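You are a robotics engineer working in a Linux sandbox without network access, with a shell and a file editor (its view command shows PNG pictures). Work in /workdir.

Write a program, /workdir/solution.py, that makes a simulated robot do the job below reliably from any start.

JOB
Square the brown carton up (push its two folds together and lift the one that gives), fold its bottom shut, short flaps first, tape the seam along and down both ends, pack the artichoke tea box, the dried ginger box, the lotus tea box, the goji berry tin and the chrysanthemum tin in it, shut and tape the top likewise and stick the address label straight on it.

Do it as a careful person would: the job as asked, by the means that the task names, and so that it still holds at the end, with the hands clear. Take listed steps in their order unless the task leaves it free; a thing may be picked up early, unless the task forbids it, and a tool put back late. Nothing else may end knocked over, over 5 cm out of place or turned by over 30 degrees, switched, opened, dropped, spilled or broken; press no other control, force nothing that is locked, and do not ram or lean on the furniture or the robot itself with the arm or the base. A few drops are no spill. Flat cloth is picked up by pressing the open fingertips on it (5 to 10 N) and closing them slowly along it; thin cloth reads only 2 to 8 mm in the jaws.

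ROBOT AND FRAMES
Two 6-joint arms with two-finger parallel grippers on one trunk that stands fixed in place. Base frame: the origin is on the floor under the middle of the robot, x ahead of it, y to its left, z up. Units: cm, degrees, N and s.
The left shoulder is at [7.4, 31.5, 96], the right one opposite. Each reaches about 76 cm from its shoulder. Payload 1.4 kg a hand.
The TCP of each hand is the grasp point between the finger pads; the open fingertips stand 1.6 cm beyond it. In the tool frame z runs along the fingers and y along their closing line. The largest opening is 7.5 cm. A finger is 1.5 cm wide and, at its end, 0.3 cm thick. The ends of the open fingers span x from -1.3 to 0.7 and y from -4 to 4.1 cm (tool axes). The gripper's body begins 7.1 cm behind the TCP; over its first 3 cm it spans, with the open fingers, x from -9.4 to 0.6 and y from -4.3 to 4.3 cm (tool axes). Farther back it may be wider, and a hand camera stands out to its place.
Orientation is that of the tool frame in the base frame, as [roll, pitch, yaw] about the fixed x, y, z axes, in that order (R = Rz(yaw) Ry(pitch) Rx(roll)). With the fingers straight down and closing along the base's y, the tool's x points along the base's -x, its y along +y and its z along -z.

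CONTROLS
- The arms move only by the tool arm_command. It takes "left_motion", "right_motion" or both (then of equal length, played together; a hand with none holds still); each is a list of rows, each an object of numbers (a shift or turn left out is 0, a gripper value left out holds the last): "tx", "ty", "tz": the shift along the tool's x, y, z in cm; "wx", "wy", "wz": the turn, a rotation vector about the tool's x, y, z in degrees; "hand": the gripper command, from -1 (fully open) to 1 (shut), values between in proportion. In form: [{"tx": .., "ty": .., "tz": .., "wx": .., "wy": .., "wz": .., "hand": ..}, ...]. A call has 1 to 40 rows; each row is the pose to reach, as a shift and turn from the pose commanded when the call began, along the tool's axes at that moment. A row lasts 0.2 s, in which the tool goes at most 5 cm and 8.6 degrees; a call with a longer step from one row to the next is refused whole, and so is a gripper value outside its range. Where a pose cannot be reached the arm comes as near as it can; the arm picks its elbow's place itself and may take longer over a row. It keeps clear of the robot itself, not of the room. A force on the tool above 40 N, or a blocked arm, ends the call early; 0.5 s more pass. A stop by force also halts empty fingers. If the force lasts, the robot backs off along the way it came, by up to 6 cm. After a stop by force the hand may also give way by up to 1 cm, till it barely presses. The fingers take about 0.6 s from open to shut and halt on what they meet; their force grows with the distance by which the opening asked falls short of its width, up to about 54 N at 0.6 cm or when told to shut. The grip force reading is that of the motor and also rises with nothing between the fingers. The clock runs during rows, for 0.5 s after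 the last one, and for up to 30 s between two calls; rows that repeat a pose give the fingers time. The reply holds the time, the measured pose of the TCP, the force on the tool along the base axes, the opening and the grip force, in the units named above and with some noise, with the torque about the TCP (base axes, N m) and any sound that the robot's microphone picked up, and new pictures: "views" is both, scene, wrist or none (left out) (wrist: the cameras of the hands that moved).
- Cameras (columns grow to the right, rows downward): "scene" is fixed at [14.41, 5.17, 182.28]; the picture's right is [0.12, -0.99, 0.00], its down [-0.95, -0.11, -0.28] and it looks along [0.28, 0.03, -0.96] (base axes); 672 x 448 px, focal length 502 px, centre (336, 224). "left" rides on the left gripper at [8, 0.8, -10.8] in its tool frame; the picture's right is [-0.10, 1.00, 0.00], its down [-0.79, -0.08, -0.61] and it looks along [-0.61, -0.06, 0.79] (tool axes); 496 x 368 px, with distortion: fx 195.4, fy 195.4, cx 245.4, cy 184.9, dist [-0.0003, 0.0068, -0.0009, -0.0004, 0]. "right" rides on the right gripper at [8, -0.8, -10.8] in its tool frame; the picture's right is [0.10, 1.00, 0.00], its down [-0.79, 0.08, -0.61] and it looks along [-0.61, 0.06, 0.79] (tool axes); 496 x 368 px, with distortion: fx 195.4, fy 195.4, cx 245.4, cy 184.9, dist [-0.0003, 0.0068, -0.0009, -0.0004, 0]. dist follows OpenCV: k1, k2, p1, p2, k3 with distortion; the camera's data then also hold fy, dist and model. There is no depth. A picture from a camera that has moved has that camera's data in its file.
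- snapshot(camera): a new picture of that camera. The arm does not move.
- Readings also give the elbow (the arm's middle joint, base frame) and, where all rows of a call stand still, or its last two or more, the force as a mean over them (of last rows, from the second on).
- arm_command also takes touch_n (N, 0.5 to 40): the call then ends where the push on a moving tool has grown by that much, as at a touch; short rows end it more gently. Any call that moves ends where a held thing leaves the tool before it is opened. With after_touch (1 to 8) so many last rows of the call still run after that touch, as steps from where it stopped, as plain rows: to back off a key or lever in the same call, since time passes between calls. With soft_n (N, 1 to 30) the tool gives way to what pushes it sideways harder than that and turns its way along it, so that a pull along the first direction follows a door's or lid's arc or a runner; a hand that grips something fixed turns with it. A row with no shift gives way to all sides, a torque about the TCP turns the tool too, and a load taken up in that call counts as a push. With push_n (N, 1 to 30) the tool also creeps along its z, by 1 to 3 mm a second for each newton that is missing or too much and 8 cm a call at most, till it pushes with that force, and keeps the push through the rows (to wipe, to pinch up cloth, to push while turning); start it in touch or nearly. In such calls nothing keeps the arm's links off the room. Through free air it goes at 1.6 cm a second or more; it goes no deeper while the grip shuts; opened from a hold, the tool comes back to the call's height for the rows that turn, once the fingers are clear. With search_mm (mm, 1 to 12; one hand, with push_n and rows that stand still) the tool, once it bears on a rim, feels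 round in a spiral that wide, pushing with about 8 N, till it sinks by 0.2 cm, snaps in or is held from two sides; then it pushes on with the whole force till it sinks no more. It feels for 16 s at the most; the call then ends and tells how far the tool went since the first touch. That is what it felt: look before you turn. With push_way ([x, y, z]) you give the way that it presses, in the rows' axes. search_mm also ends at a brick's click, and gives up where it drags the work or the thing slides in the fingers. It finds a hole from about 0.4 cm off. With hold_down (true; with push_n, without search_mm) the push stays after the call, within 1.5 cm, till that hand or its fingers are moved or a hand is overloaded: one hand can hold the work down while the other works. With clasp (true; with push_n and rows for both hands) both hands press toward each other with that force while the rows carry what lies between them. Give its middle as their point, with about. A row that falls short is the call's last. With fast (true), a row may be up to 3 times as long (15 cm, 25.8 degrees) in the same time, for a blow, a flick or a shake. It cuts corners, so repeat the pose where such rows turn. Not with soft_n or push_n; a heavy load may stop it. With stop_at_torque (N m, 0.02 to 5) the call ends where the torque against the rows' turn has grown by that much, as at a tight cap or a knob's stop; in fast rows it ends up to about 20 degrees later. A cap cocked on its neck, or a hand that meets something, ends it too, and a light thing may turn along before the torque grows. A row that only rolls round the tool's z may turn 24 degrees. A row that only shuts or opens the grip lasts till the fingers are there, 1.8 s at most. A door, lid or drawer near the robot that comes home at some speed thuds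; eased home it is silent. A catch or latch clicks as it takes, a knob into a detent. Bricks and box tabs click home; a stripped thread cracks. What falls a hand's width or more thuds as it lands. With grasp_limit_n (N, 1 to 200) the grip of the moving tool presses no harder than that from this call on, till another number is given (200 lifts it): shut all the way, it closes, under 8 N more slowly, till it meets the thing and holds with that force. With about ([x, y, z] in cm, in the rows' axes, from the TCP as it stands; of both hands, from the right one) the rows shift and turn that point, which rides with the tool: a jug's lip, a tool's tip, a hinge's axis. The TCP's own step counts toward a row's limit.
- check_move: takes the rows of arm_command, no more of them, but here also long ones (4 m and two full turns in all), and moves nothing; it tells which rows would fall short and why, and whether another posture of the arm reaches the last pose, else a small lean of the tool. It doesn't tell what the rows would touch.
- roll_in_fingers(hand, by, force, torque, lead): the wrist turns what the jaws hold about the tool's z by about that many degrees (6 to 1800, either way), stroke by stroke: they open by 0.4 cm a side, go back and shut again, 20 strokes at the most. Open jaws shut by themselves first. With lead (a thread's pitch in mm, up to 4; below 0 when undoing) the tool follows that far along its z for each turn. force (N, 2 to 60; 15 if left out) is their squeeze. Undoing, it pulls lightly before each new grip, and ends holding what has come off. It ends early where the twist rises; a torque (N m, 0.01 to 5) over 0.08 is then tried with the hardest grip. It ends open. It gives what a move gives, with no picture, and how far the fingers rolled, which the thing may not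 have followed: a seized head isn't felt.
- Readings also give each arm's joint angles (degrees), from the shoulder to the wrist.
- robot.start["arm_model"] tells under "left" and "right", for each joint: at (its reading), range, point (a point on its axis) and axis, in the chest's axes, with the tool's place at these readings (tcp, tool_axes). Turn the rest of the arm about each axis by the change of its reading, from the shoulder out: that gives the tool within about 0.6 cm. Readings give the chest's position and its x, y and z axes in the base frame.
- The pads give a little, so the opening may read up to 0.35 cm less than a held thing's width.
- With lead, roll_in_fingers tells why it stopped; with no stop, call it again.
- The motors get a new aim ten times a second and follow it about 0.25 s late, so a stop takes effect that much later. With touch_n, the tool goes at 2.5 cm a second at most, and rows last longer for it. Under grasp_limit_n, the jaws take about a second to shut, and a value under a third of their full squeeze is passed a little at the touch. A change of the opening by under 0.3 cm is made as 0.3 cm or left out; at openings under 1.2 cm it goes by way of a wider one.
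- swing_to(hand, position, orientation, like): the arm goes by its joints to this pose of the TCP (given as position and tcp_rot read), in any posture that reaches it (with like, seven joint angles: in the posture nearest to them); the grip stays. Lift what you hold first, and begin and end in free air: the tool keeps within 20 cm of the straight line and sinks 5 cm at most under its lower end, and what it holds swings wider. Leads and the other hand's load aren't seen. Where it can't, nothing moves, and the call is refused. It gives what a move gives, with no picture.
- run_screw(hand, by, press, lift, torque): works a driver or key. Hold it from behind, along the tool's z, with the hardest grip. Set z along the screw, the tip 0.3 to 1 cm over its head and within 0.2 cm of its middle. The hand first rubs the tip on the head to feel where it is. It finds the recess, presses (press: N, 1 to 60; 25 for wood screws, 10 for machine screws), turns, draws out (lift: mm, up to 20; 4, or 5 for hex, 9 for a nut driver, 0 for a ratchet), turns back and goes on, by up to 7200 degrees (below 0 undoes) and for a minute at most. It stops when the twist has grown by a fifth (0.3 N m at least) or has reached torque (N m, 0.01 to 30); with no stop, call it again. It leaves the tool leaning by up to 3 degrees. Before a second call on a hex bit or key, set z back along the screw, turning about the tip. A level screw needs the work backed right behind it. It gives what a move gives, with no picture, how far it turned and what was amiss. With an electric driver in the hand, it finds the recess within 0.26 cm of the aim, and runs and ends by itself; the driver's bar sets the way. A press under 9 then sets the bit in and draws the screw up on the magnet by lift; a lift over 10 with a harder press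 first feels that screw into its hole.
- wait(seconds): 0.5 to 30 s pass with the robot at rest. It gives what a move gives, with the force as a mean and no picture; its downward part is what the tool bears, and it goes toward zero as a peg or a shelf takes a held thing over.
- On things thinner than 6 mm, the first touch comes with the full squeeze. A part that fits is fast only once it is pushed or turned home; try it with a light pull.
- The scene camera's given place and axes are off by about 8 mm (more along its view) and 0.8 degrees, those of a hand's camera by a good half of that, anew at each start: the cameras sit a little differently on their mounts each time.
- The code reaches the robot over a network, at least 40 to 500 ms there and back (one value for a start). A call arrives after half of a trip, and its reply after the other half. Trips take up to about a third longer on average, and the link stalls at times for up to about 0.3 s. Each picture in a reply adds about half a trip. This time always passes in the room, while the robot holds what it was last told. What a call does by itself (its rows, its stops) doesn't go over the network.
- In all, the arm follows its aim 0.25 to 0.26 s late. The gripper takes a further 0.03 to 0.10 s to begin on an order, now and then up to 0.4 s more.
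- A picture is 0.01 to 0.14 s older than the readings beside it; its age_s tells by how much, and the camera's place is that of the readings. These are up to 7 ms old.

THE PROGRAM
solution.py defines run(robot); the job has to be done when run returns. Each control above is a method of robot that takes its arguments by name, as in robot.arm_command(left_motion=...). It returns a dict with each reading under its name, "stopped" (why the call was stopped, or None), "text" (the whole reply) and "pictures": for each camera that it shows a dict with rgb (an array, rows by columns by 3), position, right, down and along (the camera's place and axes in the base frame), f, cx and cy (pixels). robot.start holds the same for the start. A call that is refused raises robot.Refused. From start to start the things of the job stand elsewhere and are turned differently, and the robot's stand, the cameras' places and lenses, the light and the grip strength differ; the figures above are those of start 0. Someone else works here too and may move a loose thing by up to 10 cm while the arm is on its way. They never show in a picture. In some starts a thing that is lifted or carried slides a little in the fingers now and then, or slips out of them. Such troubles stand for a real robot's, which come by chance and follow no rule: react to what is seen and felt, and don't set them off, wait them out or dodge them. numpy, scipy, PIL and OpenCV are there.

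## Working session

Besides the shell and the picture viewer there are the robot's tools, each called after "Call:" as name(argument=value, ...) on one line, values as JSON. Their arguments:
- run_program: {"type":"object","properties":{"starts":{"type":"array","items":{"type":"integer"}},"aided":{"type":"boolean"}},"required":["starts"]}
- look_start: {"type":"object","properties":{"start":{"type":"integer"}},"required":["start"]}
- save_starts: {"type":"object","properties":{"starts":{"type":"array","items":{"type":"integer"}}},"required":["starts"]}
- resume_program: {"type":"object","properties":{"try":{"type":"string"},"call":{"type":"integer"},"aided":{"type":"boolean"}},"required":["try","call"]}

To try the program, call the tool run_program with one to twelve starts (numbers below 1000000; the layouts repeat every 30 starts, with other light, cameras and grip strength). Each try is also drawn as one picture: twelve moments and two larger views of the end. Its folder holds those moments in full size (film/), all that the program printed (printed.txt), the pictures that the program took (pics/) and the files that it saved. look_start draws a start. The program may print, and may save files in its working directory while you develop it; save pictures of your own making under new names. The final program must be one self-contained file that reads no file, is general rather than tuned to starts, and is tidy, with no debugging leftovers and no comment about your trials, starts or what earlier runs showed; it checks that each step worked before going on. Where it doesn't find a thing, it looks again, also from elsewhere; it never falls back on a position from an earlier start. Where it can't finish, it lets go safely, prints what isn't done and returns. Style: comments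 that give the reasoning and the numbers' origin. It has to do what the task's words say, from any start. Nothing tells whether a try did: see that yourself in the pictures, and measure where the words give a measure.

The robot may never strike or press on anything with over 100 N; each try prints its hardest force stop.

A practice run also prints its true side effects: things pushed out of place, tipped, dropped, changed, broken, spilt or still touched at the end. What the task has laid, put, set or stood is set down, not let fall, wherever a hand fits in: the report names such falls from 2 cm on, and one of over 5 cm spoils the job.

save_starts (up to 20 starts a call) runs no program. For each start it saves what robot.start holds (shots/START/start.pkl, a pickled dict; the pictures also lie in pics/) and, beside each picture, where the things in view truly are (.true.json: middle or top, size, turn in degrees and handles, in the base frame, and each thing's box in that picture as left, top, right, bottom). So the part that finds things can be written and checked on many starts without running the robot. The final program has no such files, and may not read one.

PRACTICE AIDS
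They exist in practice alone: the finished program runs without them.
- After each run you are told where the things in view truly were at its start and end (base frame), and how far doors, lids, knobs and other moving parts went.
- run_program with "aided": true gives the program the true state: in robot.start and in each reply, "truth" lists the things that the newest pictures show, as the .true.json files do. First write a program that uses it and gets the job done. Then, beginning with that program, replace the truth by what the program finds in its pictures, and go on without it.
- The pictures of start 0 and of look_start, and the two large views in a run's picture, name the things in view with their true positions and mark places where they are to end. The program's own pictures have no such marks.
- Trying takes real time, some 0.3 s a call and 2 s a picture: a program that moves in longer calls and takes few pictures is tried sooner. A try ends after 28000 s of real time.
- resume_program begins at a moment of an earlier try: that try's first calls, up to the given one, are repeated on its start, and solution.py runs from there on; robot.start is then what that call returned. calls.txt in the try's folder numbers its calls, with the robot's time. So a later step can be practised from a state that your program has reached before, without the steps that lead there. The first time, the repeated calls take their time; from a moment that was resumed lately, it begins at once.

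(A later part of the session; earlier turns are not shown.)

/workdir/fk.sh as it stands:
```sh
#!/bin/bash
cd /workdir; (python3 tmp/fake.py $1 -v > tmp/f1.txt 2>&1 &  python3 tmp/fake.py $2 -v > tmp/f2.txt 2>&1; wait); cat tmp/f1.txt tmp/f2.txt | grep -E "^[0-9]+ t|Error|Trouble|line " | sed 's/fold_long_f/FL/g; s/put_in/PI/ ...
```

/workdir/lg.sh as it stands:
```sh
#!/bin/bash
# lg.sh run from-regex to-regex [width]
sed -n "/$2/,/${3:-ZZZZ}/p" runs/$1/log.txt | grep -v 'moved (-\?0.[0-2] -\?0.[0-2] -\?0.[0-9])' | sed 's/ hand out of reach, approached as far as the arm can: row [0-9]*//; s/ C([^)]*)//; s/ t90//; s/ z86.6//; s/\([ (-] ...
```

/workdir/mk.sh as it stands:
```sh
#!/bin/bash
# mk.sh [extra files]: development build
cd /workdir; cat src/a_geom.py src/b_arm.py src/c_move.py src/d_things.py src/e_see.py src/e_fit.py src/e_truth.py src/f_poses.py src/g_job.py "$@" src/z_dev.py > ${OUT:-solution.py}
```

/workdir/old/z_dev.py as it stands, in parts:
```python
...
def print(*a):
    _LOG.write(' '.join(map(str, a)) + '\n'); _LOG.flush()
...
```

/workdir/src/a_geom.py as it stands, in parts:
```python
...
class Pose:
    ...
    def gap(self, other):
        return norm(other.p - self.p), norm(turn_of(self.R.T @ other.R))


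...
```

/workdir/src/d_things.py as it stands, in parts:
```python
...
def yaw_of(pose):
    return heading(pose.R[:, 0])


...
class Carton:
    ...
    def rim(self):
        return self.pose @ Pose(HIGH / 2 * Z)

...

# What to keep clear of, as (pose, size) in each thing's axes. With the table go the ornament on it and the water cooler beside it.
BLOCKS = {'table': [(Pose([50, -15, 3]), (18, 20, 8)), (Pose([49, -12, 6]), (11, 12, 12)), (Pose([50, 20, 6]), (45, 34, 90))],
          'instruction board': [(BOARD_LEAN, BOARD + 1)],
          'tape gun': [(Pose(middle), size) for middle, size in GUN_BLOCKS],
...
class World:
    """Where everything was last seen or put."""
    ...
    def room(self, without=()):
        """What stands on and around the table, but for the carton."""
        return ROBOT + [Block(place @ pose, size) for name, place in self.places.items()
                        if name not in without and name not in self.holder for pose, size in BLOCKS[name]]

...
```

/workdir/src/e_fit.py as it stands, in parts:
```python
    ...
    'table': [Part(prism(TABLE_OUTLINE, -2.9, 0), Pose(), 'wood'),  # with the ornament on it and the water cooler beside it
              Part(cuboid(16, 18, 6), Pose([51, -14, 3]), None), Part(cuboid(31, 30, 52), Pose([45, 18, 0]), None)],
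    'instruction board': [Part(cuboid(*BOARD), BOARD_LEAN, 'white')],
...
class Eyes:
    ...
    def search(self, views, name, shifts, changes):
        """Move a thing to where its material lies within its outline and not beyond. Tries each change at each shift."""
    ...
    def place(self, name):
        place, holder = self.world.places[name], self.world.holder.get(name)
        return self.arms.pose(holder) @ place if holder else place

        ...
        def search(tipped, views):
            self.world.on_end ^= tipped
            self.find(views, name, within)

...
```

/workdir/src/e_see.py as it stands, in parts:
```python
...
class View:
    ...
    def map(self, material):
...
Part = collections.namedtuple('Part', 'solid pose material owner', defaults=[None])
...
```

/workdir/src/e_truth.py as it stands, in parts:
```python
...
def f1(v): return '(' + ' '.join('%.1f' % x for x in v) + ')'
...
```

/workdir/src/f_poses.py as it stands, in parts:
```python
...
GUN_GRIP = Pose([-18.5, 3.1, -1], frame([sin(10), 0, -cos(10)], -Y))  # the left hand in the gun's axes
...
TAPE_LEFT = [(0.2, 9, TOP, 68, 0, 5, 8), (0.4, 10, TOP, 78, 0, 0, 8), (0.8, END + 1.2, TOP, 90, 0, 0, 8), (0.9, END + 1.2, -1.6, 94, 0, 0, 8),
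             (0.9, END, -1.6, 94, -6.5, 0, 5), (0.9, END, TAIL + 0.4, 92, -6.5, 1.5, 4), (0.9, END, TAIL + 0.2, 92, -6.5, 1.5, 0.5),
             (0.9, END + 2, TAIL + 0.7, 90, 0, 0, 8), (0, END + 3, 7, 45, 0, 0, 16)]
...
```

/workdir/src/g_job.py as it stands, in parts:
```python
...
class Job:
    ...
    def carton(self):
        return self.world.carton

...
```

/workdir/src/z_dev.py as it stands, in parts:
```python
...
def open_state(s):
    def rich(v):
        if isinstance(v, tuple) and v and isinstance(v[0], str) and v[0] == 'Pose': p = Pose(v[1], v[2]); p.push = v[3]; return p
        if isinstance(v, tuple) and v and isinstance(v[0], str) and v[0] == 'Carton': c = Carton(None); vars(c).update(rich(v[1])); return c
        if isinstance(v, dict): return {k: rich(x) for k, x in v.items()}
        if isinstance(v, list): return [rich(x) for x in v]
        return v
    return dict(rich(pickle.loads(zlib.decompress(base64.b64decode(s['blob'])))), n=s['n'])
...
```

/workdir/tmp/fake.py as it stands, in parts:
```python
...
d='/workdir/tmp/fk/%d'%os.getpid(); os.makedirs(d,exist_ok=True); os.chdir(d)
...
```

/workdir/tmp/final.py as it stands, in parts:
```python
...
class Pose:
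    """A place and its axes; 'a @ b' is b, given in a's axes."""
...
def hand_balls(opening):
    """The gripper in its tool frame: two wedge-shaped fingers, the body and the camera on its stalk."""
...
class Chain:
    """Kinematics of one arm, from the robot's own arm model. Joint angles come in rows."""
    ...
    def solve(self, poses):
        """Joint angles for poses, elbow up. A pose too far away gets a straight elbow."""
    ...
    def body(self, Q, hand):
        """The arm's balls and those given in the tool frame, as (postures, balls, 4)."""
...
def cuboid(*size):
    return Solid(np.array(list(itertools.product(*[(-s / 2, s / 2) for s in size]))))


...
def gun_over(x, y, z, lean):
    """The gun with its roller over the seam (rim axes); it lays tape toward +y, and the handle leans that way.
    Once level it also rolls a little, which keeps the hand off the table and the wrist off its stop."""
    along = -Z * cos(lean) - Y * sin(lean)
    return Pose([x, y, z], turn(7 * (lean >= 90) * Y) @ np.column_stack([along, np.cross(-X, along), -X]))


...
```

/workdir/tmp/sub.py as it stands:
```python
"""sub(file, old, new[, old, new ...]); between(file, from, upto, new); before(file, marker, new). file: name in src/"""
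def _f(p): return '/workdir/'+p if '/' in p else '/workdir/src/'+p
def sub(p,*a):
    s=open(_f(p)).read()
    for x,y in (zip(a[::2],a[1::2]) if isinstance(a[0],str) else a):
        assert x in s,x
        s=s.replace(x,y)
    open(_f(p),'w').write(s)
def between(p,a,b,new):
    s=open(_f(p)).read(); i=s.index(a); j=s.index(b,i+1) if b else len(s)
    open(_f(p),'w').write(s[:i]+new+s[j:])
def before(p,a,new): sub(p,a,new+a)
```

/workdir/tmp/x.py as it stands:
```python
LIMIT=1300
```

View /workdir/tmp/a.png

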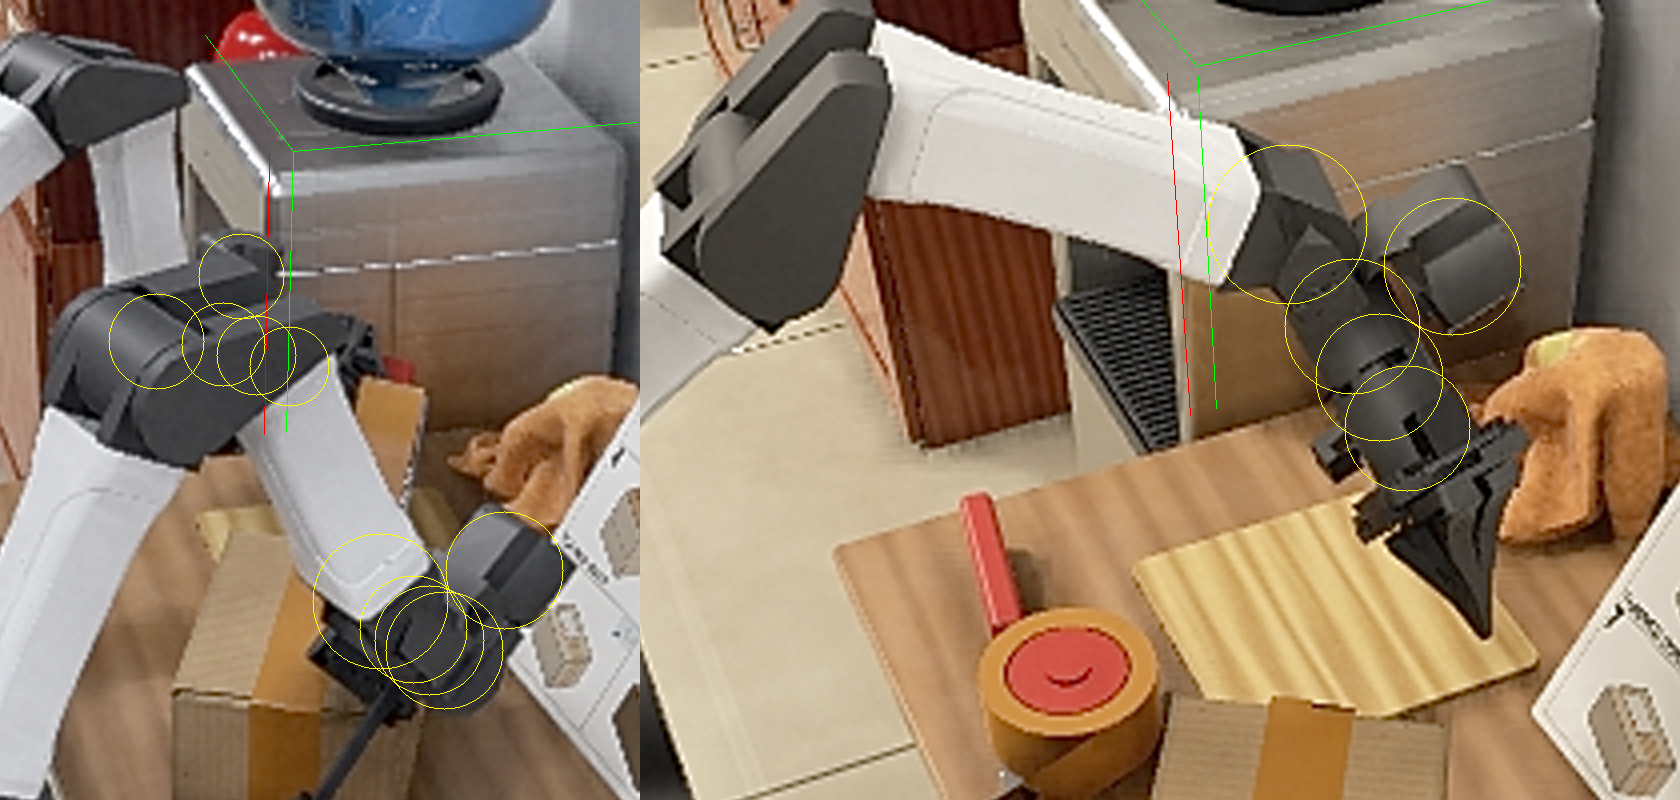

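```bash
cd /workdir; ./mk.sh tmp/x.py; ./fk.sh 0:15 15:30 900 > tmp/before.txt; python3 - <<'P'
import sys; sys.path.insert(0,'/workdir/tmp')
from sub import *
sub('d_things.py',"(Pose([50, 20, 6]), (45, 34, 90))","(Pose([48, 18.5, 6]), (45, 34, 90))",
"With the table go the ornament on it and the water cooler beside it.\n","With the table go the ornament on it and the water cooler beside it.\n# The cooler is taken 2 cm larger, since the wrist passes it close by and its motor's edges stand out of their ball by so much.\n")
sub('e_fit.py',"Part(cuboid(31, 30, 52), Pose([45, 18, 0]), None)","Part(cuboid(33, 30, 52), Pose([44, 18, 0]), None)")
P
./mk.sh tmp/x.py; ./fk.sh 0:15 15:30 900 > tmp/after.txt; paste -d'\n' <(cut -c1-92 tmp/before.txt) <(cut -c1-92 tmp/after.txt) | uniq; grep -o "^[0-9]* \|[A-Za-z_]*:l.45x34x90=[-.0-9]*" tmp/after.txt | tr '\n' ' '
```

```text
0 t790 E 3.0 3.0 0.8 1.0 1.9 0.8 1.0 G 4.4, 6.0 0.8 1.8 0.9 1.5 1.6 4.4, 6.0 5.7 run_gun:arm
1 t790 E 1.6 1.7 0.8 1.0 1.9 0.8 1.0 G 4.8, 5.6 0.6 2.8 0.9 2.1 1.7 4.8, 5.6 1.3 run_gun:arm
2 t778 E 2.8 1.7 0.8 1.0 1.9 0.8 1.0 G 5.2, 5.4 0.9 0.4 2.4 1.5 3.3 5.2, 5.4 4.4 drag_into_p
3 t791 E 2.8 1.8 0.8 1.0 1.9 0.8 1.0 G 5.2, 5.4 0.7 2.0 1.0 2.2 1.5 5.2, 5.4 4.3 drag_into_p
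4 t774 E 0.8 0.8 0.8 1.0 1.4 0.8 1.0 G 4.2, 4.9 0.7 1.9 1.0 2.2 1.4 4.2, 4.9 2.0 PF:l.11x11x
4 t774 E 0.8 0.8 0.8 1.0 1.4 0.8 1.0 G 4.2, 4.9 0.7 1.9 1.1 2.2 1.4 4.2, 4.9 2.0 PF:l.11x11x
5 t788 E 1.8 1.9 0.8 1.0 1.9 0.8 1.0 G 4.8, 5.6 0.5 2.5 1.0 2.2 1.5 4.8, 5.6 5.1 run_gun:arm
6 t788 E 1.6 0.7 0.8 1.0 1.5 0.8 1.0 G 4.6, 5.4 0.7 2.5 0.9 2.2 1.6 4.6, 5.4 3.1 run_gun:arm
7 t775 E 0.2 0.7 0.8 1.0 1.4 0.8 1.0 G 4.2, 4.9 0.7 2.0 1.0 2.2 1.6 4.2, 4.9 2.6 approachT:r
7 t786 E 0.2 0.7 0.8 1.0 1.4 0.8 1.0 G 4.2, 4.9 0.7 2.0 1.0 2.2 1.6 4.2, 4.9 2.6 approachT:r
8 t791 E 2.9 3.0 0.8 1.0 1.9 0.8 1.0 G 4.4, 6.0 0.5 1.8 1.0 1.9 1.8 4.4, 6.0 5.9 run_gun:arm
9 t790 E 2.8 3.0 0.8 1.0 1.9 0.8 1.0 G 4.8, 6.0 0.7 1.7 1.0 2.2 1.5 4.8, 6.0 5.9 run_gun:arm
10 t789 E 3.0 3.0 0.8 1.0 1.9 0.8 1.0 G 4.4, 6.0 0.5 1.8 1.0 1.9 1.8 4.4, 6.0 5.2 run_gun:ar
11 t791 E 2.2 3.0 0.8 1.0 1.9 0.8 1.0 G 3.9, 6.1 0.5 2.0 1.0 2.5 1.8 3.9, 6.1 5.4 run_gun:ar
12 t790 E 3.0 3.0 0.8 1.0 1.9 0.8 1.0 G 4.8, 6.0 0.7 1.7 1.0 2.2 1.5 4.8, 6.0 6.4 run_gun:ar
13 t786 E 1.5 0.6 0.8 1.0 1.4 0.8 1.0 G 5.0, 5.0 0.7 1.5 1.0 2.2 1.4 5.0, 5.0 3.3 run_gun:ar
14 t789 E 3.0 3.0 0.8 1.0 1.9 0.8 1.0 G 4.4, 6.0 0.5 1.8 1.0 1.9 1.8 4.4, 6.0 5.8 run_gun:ar
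15 t792 E 1.5 1.9 0.8 1.0 1.9 0.8 1.0 G 5.1, 5.4 0.6 2.0 1.0 2.2 1.5 5.1, 5.4 5.1 run_gun:ar
16 t790 E 3.0 3.0 0.8 1.0 1.9 0.8 1.0 G 3.9, 6.1 0.5 2.0 1.0 2.5 1.8 3.9, 6.1 5.0 surveyT:l.
17 t779 E 0.9 1.7 0.8 1.0 2.1 0.8 1.0 G 5.2, 5.3 0.4 1.4 1.0 2.2 1.8 5.2, 5.3 4.4 PF:l.11x11
17 t778 E 0.9 1.7 0.8 1.0 1.7 0.8 1.0 G 5.2, 5.3 0.4 1.7 1.1 2.2 1.8 5.2, 5.3 4.4 PF:l.11x11
18 t813 E 2.4 2.9 0.8 1.0 2.6 0.8 1.0 G 4.3, 5.8 0.5 1.6 1.0 1.4 -1.2 1.9 4.3, 5.8 4.0 run_g
19 t777 E 2.7 3.0 0.8 1.0 1.8 0.8 1.0 G 4.7, 6.2 0.8 1.7 1.0 2.0 1.7 4.7, 6.2 2.9 run_gun:ar
19 t779 E 2.7 3.0 0.8 1.0 1.8 0.8 1.0 G 4.7, 6.2 0.8 1.7 1.1 2.0 1.7 4.7, 6.2 2.9 run_gun:ar
20 t793 E 2.1 1.8 0.8 1.0 1.9 0.8 1.0 G 5.2, 5.4 0.7 2.0 0.9 2.1 1.5 5.2, 5.4 5.1 run_gun:ar
21 t786 E 0.8 0.7 0.8 1.0 1.4 0.8 1.0 G 5.0, 5.0 0.5 1.5 1.0 2.2 1.6 5.0, 5.0 1.4 PF:l.11x11
22 t790 E 3.0 2.0 0.8 1.0 1.8 0.8 1.0 G 4.4, 5.8 0.7 2.5 0.9 1.6 1.5 4.4, 5.8 3.5 surveyT:l.
23 t790 E 2.0 1.7 0.8 1.0 1.9 0.8 1.0 G 5.2, 5.4 0.5 2.0 0.9 2.1 1.5 5.2, 5.4 4.6 run_gun:ar
24 t791 E 3.0 3.0 0.8 1.0 1.9 0.8 1.0 G 4.8, 6.0 0.9 2.0 1.0 2.5 1.5 4.8, 6.0 4.6 run_gun:ar
25 t792 E 2.9 3.0 0.8 1.0 1.9 0.8 1.0 G 4.8, 6.0 0.7 1.7 1.0 2.2 1.5 4.8, 6.0 3.3 run_gun:ar
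26 t790 E 3.0 3.0 0.8 1.0 1.9 0.8 1.0 G 4.8, 6.0 0.7 1.7 1.0 2.2 1.5 4.8, 6.0 5.8 run_gun:ar
27 t790 E 3.0 3.0 0.8 1.0 1.9 0.8 1.0 G 4.8, 6.0 0.7 1.7 1.0 2.2 1.5 4.8, 6.0 5.8 run_gun:ar
28 t789 E 3.0 3.0 0.8 1.0 1.9 0.8 1.0 G 4.8, 6.0 0.7 1.7 1.0 2.2 1.5 4.8, 6.0 5.8 run_gun:ar
29 t790 E 3.0 3.0 0.8 1.0 1.9 0.8 1.0 G 4.8, 6.0 0.7 1.7 1.0 2.2 1.5 4.8, 6.0 5.8 run_gun:ar
0  1  2  3  4  5  6  7  8  9  10  11  12  13  14  15  16  17  18  19  20  21  22  23  24  25  26  27  28  29  
```

```bash
cd /workdir; cat > tmp/lean3.py <<'P'
import sys
A=sys.argv[1:]; sys.argv=sys.argv[:1]
exec(open('/workdir/tmp/sv2.py').read())
for run in A:
    D=[json.loads(l) for l in open('/workdir/runs/%s/dat.jsonl'%run)]
    st=open_state([d for d in D if d.get('step')==13][0]['state'])
    start=dict(st['arms']['reply'],**st['model']); K=Chain(start,'left'); w=World(); vars(w).update(st['world'])
    b=[b for b in w.room() if b.half[2]==45][0]; print(run,'carton',f1([*w.carton.place.p[:2],yaw_of(w.carton.place)]),'table',f1([*w.places['table'].p[:2],yaw_of(w.places['table'])]))
    for s in TAPE_LEFT:
        P=w.carton.rim@gun_over(*s[:4])@GUN_GRIP; Q=K.solve([P]); B=K.body(Q,hand_balls(2.2))
        print(s[:4],Q[0].round(0),f1(P.p),f1(B[0,10,:3]),'%.1f'%b.gap(B[:,4:])[0])
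P
python3 tmp/lean3.py 072_start727 072_start667; python3 tmp/fake.py 7 -v | grep -E "^place"
```

```text
072_start727 carton (37.3 3.9 -25.1) table (19.1 47.6 0.2)
(0.2, 9, 1.425, 68) [-16.  23. 139. -66.  40.  64.] (49.0 26.1 95.5) (38.2 39.0 104.3) 8.5
(0.4, 10, 1.425, 78) [-19.  35. 134. -76.  36.  75.] (50.2 28.2 92.6) (39.4 41.4 100.1) 5.8
(0.8, 13.799999999999999, 1.425, 90) [-23.  45. 122. -64.  32.  80.] (53.0 32.3 88.7) (43.2 46.0 96.5) -0.1
(0.9, 13.799999999999999, -1.6, 94) [-24.  55. 119. -73.  32.  85.] (53.0 32.4 84.3) (43.1 46.1 91.7) -0.2
(0.9, 12.6, -1.6, 94) [-22.  55. 122. -75.  33.  86.] (52.5 31.4 84.3) (42.5 45.0 91.7) 1.1
(0.9, 12.6, -5.1, 92) [-22.  60. 119. -77.  33.  83.] (52.5 31.3 81.5) (42.6 44.9 89.1) 1.1
(0.9, 12.6, -5.3, 92) [-22.  61. 119. -78.  33.  83.] (52.5 31.3 81.3) (42.6 44.9 88.9) 1.1
(0.9, 14.6, -4.8, 90) [-24.  58. 116. -72.  32.  80.] (53.4 32.9 82.4) (43.7 46.7 90.2) -0.9
(0, 15.6, 7, 45) [-16.   0. 126. -25.  43.  38.] (49.4 27.5 106.5) (38.5 39.1 117.7) 8.2
072_start667 carton (36.9 4.6 -22.1) table (19.0 47.7 0.2)
(0.2, 9, 1.425, 68) [-18.  20. 144. -68.  41.  64.] (47.4 27.3 95.5) (36.0 39.7 104.3) 8.4
(0.4, 10, 1.425, 78) [-21.  33. 139. -79.  37.  75.] (48.5 29.5 92.6) (37.0 42.2 100.1) 6.3
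(0.8, 13.799999999999999, 1.425, 90) [-26.  43. 127. -67.  32.  80.] (51.1 33.7 88.7) (40.6 46.9 96.5) 0.9
(0.9, 13.799999999999999, -1.6, 94) [-26.  54. 124. -77.  32.  85.] (51.1 33.9 84.3) (40.4 47.1 91.7) 1.0
(0.9, 12.6, -1.6, 94) [-25.  53. 127. -79.  33.  86.] (50.6 32.8 84.3) (40.0 45.9 91.7) 2.0
(0.9, 12.6, -5.1, 92) [-25.  59. 124. -82.  33.  83.] (50.7 32.7 81.5) (40.1 45.9 89.1) 2.0
(0.9, 12.6, -5.3, 92) [-25.  60. 124. -82.  33.  83.] (50.7 32.7 81.3) (40.1 45.9 88.9) 2.0
(0.9, 14.6, -4.8, 90) [-27.  57. 122. -75.  32.  80.] (51.4 34.4 82.4) (41.0 47.7 90.2) 0.2
(0, 15.6, 7, 45) [-18.  -4. 130. -25.  43.  38.] (47.8 28.8 106.5) (36.2 39.8 117.7) 7.8
place (33.3 3.4 -1.1) ease 0.2
place (43.2 1.2 -1.7) ease 0.7
place (40.7 0.7 -33.5) ease 0.8
place (40.0 4.9 -27.5) ease 1.0
place (46.7 -4.3 -18.0) ease 1.4
place (38.8 1.1 -26.1) ease 0.8
place (40.2 -1.3 -26.2) ease 1.0
```

```bash
cd /workdir; ./lg.sh 072_start676 "== 0" "== 2" 200; echo; ./lg.sh 072_start628 "== 11" "== 12" 200;  ./lg.sh 072_start628 "== 14" "== 15" 200
```

```text
== 0 finding the things: call 1, clock 1, cpu .0
missing ['address label']
missing ['address label']
missing []
17  see carton q0.76/325  (47.7 3.6 -.2) sh1 f[0,0,0,0] D(-.9 -.1 .2) t0 bw=178
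17  see tape g q0.87/46  (35.0 25.4 76.9 -90.6) D(-.6 -.5 .0 .6)
17  see addres q0.73/75  (58.2 -20.4 81.5 0) D(-.5 -1.1 .0 .0)
17  see artich q0.72/24  (65.7 41.9 76.8 88.0) D(-.7 -.4 .0 2.0)
17  see dried  q0.82/30  (58.3 42.0 76.8 -89.9) D(-.7 -.5 .0 -.1)
17  see lotus  q0.83/39  (51.0 42.0 76.8 -91.0) D(-.8 -.5 .0 1.0)
17  see goji b q0.82/27  (63.5 31.1 76.8 5.8) D(-.7 -.4 .0 .0)
17  see chrysa q0.87/33  (53.5 31.1 76.8 5.8) D(-.7 -.4 .0 .0)
== 1 squaring the carton: call 18, clock 26, cpu 6.0
place (41.6 4.4 -6.0) ease 3.0
22  see carton q0.70/331  (47.5 3.5 -.2) sh1 f[0,0,-1,0] D(-.7 .0 .2) t0 bw=178
28  see carton q0.65/355  (41.3 -2.3 -7.6) sh2 f[-2,0,1,0] D(-.3 .0 -.4) t0 bw=178
pitch 12 2.8
32  see carton q0.62/255 1/6 (41.2 -2.4 -7.7) sh2 f[2,-2,-4,0] D(-.1 .1 -.3) t0 bw=178
33 landed |l(.1 .0 1.1) |r(.1 .2 1.1) w1.39 D(-.1 .1 -.3) t0 bw=178 (.0 11.3 .4) (.0 -26.8 .6)
35 touch |l(-.2 -.6 .1) |r(-.1 .4 .2) w1.36 D(-.1 -.3 .7) t0 bw=178 (-.2 10.7 .5) (-.1 -26.4 .8)
36 th10 |l(0 -.2 .1) |r(-.2 .0 -.1) w1.33 D(-.2 -.2 -.3) t1 bw=173 span .36
37 th11 |l(-.1 -.4 .1) |r(-.1 .3 .1) w1.28 D(-.2 -.1 -.3) t0 bw=169 span .90
38 th20 |l(0 -.2 .0) |r(0 .1 -.1) w1.30 D(.0 .2 .7) t0 bw=161 span .86
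39 th35 |l(0 -.1 .0) |r(.1 -.2 -.2) w1.33 D(.0 1.0 .7) t0 bw=147 span 1.64
place (48.4 2.5 4.3) ease 3.0
41 shift |l(-.2 -1.0 .0) |r(-1.7 .3 -.3) w1.39 D(6.0 4.1 8.7) t2 bw=71
45 over |r(0 -1.4 .7) w1.39 D(-.1 2.4 -3.3) t0 bw=45
50  see carton q0.00/0 0/6 NO q0.49 D(-.4 -1.5 -1.8) t0  (48.4 2.5 4.3) sh90 f[0,0,0,0] D(-.4 -1.8 -3.3) t0 
TROUBLE the carton is not as expected
56  see carton q0.59/123 1/6 (48.3 2.3 2.1) sh92 f[5,7,-2,-5] D(-.2 -1.6 -1.1) t0 
== 2 standing it bottom up: call 57, clock 117, cpu 29.1

== 11 packing: call 334, clock 563, cpu 72.7
grasp artichoke tea box [  0 -10] ease 1.8
338  see artich q0.48/45 2/3 (67.8 29.3 76.8 59.5) D(-2.8 2.2 0 30.5)
339 round |l(-.8 -.5 -1.3) w7.17 D(-1.8 .6 -1.5) (2.6 37.3 2.8) y33 t0 ftf=-8
341  see artich q0.00/0 2/3 NO q0.22   (67.8 29.3 76.8 59.5) D(-2.8 2.2 0 30.5)
TROUBLE the artichoke tea box is not between the fingers
350  see carton q0.66/191 1/3 (41.2 1.9 -36.7) sh91 f[0,4,-11,-2] D(-.9 1.1 1.7) ftf=-8
grasp artichoke tea box [-20 -10] ease 1.2
354  see artich q0.84/60 2/3 (62.7 29.5 76.5 83.2) D(-2.0 1.9 .3 1.8)
358  see artich q0.72/14 1/3 (62.6 29.3 76.5 83.2) D(-1.9 2.1 .3 1.8)
grasp artichoke tea box [-20  -5] ease 2.4
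361  see artich q0.69/46 0/3 (62.6 29.6 76.6 82.6) D(-1.9 1.8 .2 2.4)
362 round |l(.0 .0 .4) w7.17 D(-1.0 1.1 1.9) (-2.2 35.3 2.8) y32 t0 ftf=-8
364  see artich q0.71/54 0/3 (62.6 29.7 76.6 82.9) D(-1.9 1.7 .2 2.1)
366 grip |l(0 .0 .1) w4.59 D(-1.0 1.1 1.9) (-2.1 34.8 2.9) y14 t2 ftf=-8
371  see carton q0.66/243  (41.3 1.8 -36.9) sh92 f[0,2,-10,-4] D(-1.0 1.1 1.9) ftf=-8
372 in |l(.4 -.1 .2) w4.59 D(-1.0 1.1 1.9) (-4.6 6.3 8.2) y4 t10 ftf=-8
373 set |l(.4 .1 1.1) w4.52 D(-1.1 1.2 1.9) (-4.5 6.4 4.6) y5 t29 ftf=-8
377  see artich q0.75/20 1/3 (42.0 8.9 76.7 57.6) D(-.9 1.2 1.7 .4)
377 out |l(-.1 .0 .1) w5.41 D(-1.7 1.3 3.0) (-5.0 6.5 4.4) y5 t30 ftf=-8
== 12 folding the top shut: call 378, clock 638, cpu 84.4
== 14 sticking the label on: call 489, clock 847, cpu 105.3
grasp label 0 ease 5.5
493  see addres q0.00/0 0/3 NO q0.85   (56.3 -33.8 81.5 -2.2) D(1.4 2.3 0 2.2)
497  see addres q0.80/37 1/3 (56.2 -33.9 81.5 -2.1) D(1.5 2.4 0 2.1)
grasp label 0 ease 5.4
500  see addres q0.00/0 1/3 NO q0.84   (56.2 -33.9 81.5 -2.1) D(1.5 2.4 0 2.1)
504  see addres q0.81/38 0/3 (56.3 -33.8 81.5 -2.3) D(1.4 2.3 0 2.3)
grasp label 0 ease 5.4
507  see addres q0.00/0 1/3 NO q0.85   (56.3 -33.8 81.5 -2.3) D(1.4 2.3 0 2.3)
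511  see addres q0.83/36 0/3 (56.3 -33.8 81.5 -2.3) D(1.4 2.3 0 2.3)
grasp label 0 ease 5.4
514  see addres q0.00/0 0/3 NO q0.83   (56.3 -33.8 81.5 -2.3) D(1.4 2.3 0 2.3)
518  see addres q0.84/37 0/3 (56.2 -33.8 81.5 -2.4) D(1.5 2.3 0 2.4)
grasp label 0 ease 5.4
521  see addres q0.00/0 0/3 NO q0.84   (56.2 -33.8 81.5 -2.4) D(1.5 2.3 0 2.4)
525  see addres q0.84/37 1/3 (56.2 -33.9 81.5 -2.4) D(1.5 2.4 0 2.4)
TROUBLE the address label does not stay in place
531  see carton q0.64/135  (44.4 .7 -32.8) sh89 f[90,90,90,90] D(-1.1 .7 2.8) 
grasp label 0 ease 5.4
535  see addres q0.00/0 1/3 NO q0.83   (56.3 -33.8 81.5 -2.3) D(1.4 2.3 0 2.3)
539  see addres q0.85/37 0/3 (56.3 -33.9 81.5 -2.3) D(1.4 2.4 0 2.3)
grasp label 0 ease 5.4
542  see addres q0.00/0 1/3 NO q0.85   (56.3 -33.9 81.5 -2.3) D(1.4 2.4 0 2.3)
546  see addres q0.83/37 1/3 (56.3 -33.9 81.5 -2.2) D(1.4 2.4 0 2.2)
grasp label 0 ease 5.4
549  see addres q0.00/0 0/3 NO q0.83   (56.3 -33.9 81.5 -2.2) D(1.4 2.4 0 2.2)
553  see addres q0.83/37 1/3 (56.3 -33.9 81.5 -2.2) D(1.4 2.4 0 2.2)
grasp label 0 ease 5.5
556  see addres q0.87/43  (56.0 -33.8 81.5 -3.0) D(1.7 2.3 0 3.0)
557 round |r(0 -.1 .4) w3.50 D(-1.1 .8 2.8) (28.6 -19.8 7.5) y33 t0 
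559  see addres q0.88/52  (56.1 -33.7 81.5 -2.9) D(1.6 2.2 0 2.9)
560 label |r(.2 .1 .8) D(-1.1 .8 2.8) (28.6 -19.7 8.3) y33 t0 
561 peeled |r(.2 .1 .0) D(-1.1 .8 2.8) (24.3 -22.0 13.5) y33 t37 
feeder [0.9 .9 .9 .8 .8 .8 .6 .7 .6]
567  see carton q0.61/160 0/6 (44.4 .7 -32.5) sh88 f[90,90,90,90] D(-1.0 .7 2.5) 
567 over |l(-.1 -.9 0) |r(.6 -.6 -.5) D(-1.0 .7 2.5) (2.8 .9 17.5) y-87 t41 
568 down |l(-.1 -.8 0) |r(.1 .2 .5) D(-1.0 .7 2.5) (2.0 2.1 11.3) y-86 t0 
569 held |l(-.3 .2 .0) |r(.1 .2 .5) D(-1.0 .7 2.5) (2.0 2.1 11.3) y-86 t0 
572 free |l(-.1 .1 -.4) |r(.1 .1 -.2) w1.22 D(-1.0 .7 2.5) (2.0 1.9 10.5) y-86 t0 
== 15 smoothing the label: call 573, clock 994, cpu 133.5
```

```bash
cd /workdir; python3 - <<'P'
import re,glob,numpy as np
R=[]
for f in sorted(glob.glob('runs/0[67][0-9]_*/log.txt')+glob.glob('runs/05[6-9]_*/log.txt')):
    L=open(f).read().split('\n')
    for a,b in zip(L,L[1:]):
        m=re.search(r'see (artich|dried |lotus |goji b|chrysa|tape g|addres) q([\d.]+)/(\d+).* D\((\S+) (\S+) (\S+) (\S+)\)',b)
        if a.startswith('grasp') and m: R.append((m[1],float(m[2]),int(m[3]),*map(float,m.groups()[3:]),f[5:17],b))
print(len(R))
for k in sorted(set(r[0] for r in R)): print(k,np.percentile([r[1] for r in R if r[0]==k],[0,2,5,25,50]).round(2))
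for r in R:
    if r[1]<.62 or abs(r[6])>8: print(r[7],r[8][:110])
P
grep -A8 "== 0" runs/072_start628/log.txt | tail -9; grep "see artich" runs/072_start628/log.txt | head -3
```

```text
522
addres [0.   0.   0.   0.89 0.92]
artich [0.48 0.6  0.65 0.7  0.77]
chrysa [0.45 0.47 0.53 0.72 0.83]
dried  [0.43 0.54 0.56 0.66 0.78]
goji b [0.69 0.71 0.73 0.78 0.84]
lotus  [0.   0.5  0.61 0.79 0.87]
tape g [0.85 0.87 0.9  0.94 0.95]
059_start154 252  see dried  q0.59/51 2/3 (49.5 29.9 76.8 -89.3) D(-1.7 0.5 0.0 0.3)
059_start160 375  see chrysa q0.46/27 2/3 (52.9 25.5 76.8 -3.0) D(-0.1 0.2 0.0 -0.0)
059_start162 247  see chrysa q0.45/28 0/3 (53.4 21.0 76.8 6.0) D(-0.6 -0.3 0.0 0.0)
059_start173 300  see dried  q0.56/54 1/3 (53.8 29.8 76.8 -91.2) D(-1.2 0.6 0.0 1.2)
060_start182 228  see dried  q0.60/50 0/3 (47.3 31.4 76.8 -2.9) D(1.7 -1.8 0.0 -2.1)
060_start187 303  see dried  q0.58/62 0/3 (46.9 31.9 76.8 -88.8) D(0.7 -0.4 0.0 -1.2)
060_start189 274  see lotus  q0.00/0 2/3 NO q0.36   (51.3 30.4 76.8 90.4) D(-1.8 -3.0 1.9 26.6)
060_start189 281  see lotus  q0.58/35 2/3 (55.5 28.1 77.6 10.6) D(-6.0 -0.7 1.1 -73.6)
060_start189 292  see lotus  q0.65/32 2/3 (54.0 28.9 78.1 21.8) D(-4.5 -1.5 0.6 -84.8)
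060_start189 299  see lotus  q0.69/31 2/3 (54.1 28.3 78.1 16.2) D(-4.6 -0.9 0.6 -79.2)
060_start189 306  see lotus  q0.65/29 2/3 (54.1 28.4 78.0 15.1) D(-4.6 -1.0 0.7 -78.1)
060_start189 320  see lotus  q0.55/29 2/3 (53.4 28.1 77.8 15.2) D(-3.9 -0.7 0.9 -78.2)
060_start189 327  see lotus  q0.66/31 2/3 (53.6 28.5 78.2 17.7) D(-4.1 -1.1 0.5 -80.7)
060_start189 334  see lotus  q0.74/32 2/3 (53.7 28.4 78.3 16.4) D(-4.2 -1.0 0.4 -79.4)
060_start189 341  see lotus  q0.67/31 2/3 (53.8 28.5 78.1 18.0) D(-4.3 -1.1 0.6 -81.0)
060_start189 348  see lotus  q0.66/30 2/3 (53.9 28.6 78.0 19.7) D(-4.4 -1.2 0.7 -82.7)
060_start189 362  see lotus  q0.62/29 2/3 (52.9 28.0 77.8 13.7) D(-3.4 -0.6 0.9 -76.7)
060_start189 369  see lotus  q0.46/26 1/3 (49.7 27.4 78.0 15.5) D(-0.2 0.0 0.7 -78.5)
060_start190 276  see chrysa q0.52/38 0/3 (52.7 25.9 76.8 -6.0) D(0.1 -0.2 0.0 -0.0)
060_start198 278  see dried  q0.59/56 1/3 (63.6 31.2 76.8 89.8) D(-1.0 0.3 0.0 0.2)
060_start203 271  see dried  q0.58/56 2/3 (54.0 29.8 76.8 -90.9) D(-1.4 0.6 0.0 0.9)
062_start462 491  see addres q0.00/0 0/2 NO q0.91   (58.4 -30.3 81.5 5.8) D(-0.8 -0.5 0.0 0.2)
062_start78/ 266  see chrysa q0.61/27 1/3 (58.5 20.2 76.8 6.0) D(-0.7 0.5 0.0 0.0)
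062_start78/ 308  see dried  q0.56/51 2/4 (64.3 30.9 76.8 -91.0) D(-1.1 0.5 0.0 1.0)
062_start78/ 319  see dried  q0.57/51 0/4 (64.4 30.9 76.8 -91.2) D(-1.2 0.5 0.0 1.2)
063_start480 255  see chrysa q0.59/28 1/3 (53.2 25.5 76.8 -6.0) D(-0.3 -0.0 0.0 -0.0)
063_start494 245  see chrysa q0.55/39 2/3 (53.4 24.5 76.8 3.0) D(-0.6 1.2 0.0 0.0)
063_start508 309  see artich q0.61/49 0/3 (61.0 28.9 76.8 -99.2) D(-2.0 3.1 0.0 1.2)
063_start508 322  see artich q0.60/59 1/3 (61.1 28.8 76.8 -101.7) D(-2.1 3.2 0.0 3.7)
072_start613 280  see dried  q0.59/57 1/3 (48.2 35.2 76.8 -91.3) D(-0.3 -0.1 0.0 0.3)
072_start625 254  see chrysa q0.53/31 1/3 (53.8 19.4 76.8 -7.0) D(-1.0 1.3 -0.0 -0.0)
072_start628 294  see dried  q0.58/45 0/3 (52.7 26.6 76.6 -91.9) D(-1.5 1.6 0.2 2.9)
072_start628 338  see artich q0.48/45 2/3 (67.8 29.3 76.8 59.5) D(-2.8 2.2 -0.0 30.5)
072_start628 493  see addres q0.00/0 0/3 NO q0.85   (56.3 -33.8 81.5 -2.2) D(1.4 2.3 -0.0 2.2)
072_start628 500  see addres q0.00/0 1/3 NO q0.84   (56.2 -33.9 81.5 -2.1) D(1.5 2.4 -0.0 2.1)
072_start628 507  see addres q0.00/0 1/3 NO q0.85   (56.3 -33.8 81.5 -2.3) D(1.4 2.3 -0.0 2.3)
072_start628 514  see addres q0.00/0 0/3 NO q0.83   (56.3 -33.8 81.5 -2.3) D(1.4 2.3 -0.0 2.3)
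072_start628 521  see addres q0.00/0 0/3 NO q0.84   (56.2 -33.8 81.5 -2.4) D(1.5 2.3 -0.0 2.4)
072_start628 535  see addres q0.00/0 1/3 NO q0.83   (56.3 -33.8 81.5 -2.3) D(1.4 2.3 -0.0 2.3)
072_start628 542  see addres q0.00/0 1/3 NO q0.85   (56.3 -33.9 81.5 -2.3) D(1.4 2.4 -0.0 2.3)
072_start628 549  see addres q0.00/0 0/3 NO q0.83   (56.3 -33.9 81.5 -2.2) D(1.4 2.4 -0.0 2.2)
072_start667 316  see dried  q0.43/49 1/3 (46.7 31.9 76.8 -89.4) D(0.9 -0.4 0.0 -0.6)
072_start727 293  see dried  q0.53/46 0/3 (46.8 31.8 76.8 -89.7) D(0.8 -0.3 0.0 -0.3)
== 0 finding the things: call 1, clock 1, cpu 0.0
missing ['address label', 'dried ginger box']
missing ['address label', 'dried ginger box']
missing []
17  see carton q0.72/256  (46.8 -7.6 -2.0) sh2 f[0,0,0,0] D(-0.0 1.1 2.0) t0 bw=178
17  see tape g q0.77/86  (34.9 14.3 76.9 -92.0) D(-0.5 0.6 -0.0 2.0)
17  see addres q0.89/55  (56.6 -33.0 81.5 -2.4) D(1.1 1.5 -0.0 2.4)
17  see artich q0.43/26  (66.1 29.4 76.8 47.6) D(-1.1 2.1 -0.0 42.4)
17  see dried  q0.79/32  (58.6 30.1 76.8 -92.7) D(-1.0 1.4 -0.0 2.7)
17  see artich q0.43/26  (66.1 29.4 76.8 47.6) D(-1.1 2.1 -0.0 42.4)
338  see artich q0.48/45 2/3 (67.8 29.3 76.8 59.5) D(-2.8 2.2 -0.0 30.5)
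341  see artich q0.00/0 2/3 NO q0.22   (67.8 29.3 76.8 59.5) D(-2.8 2.2 -0.0 30.5)
```

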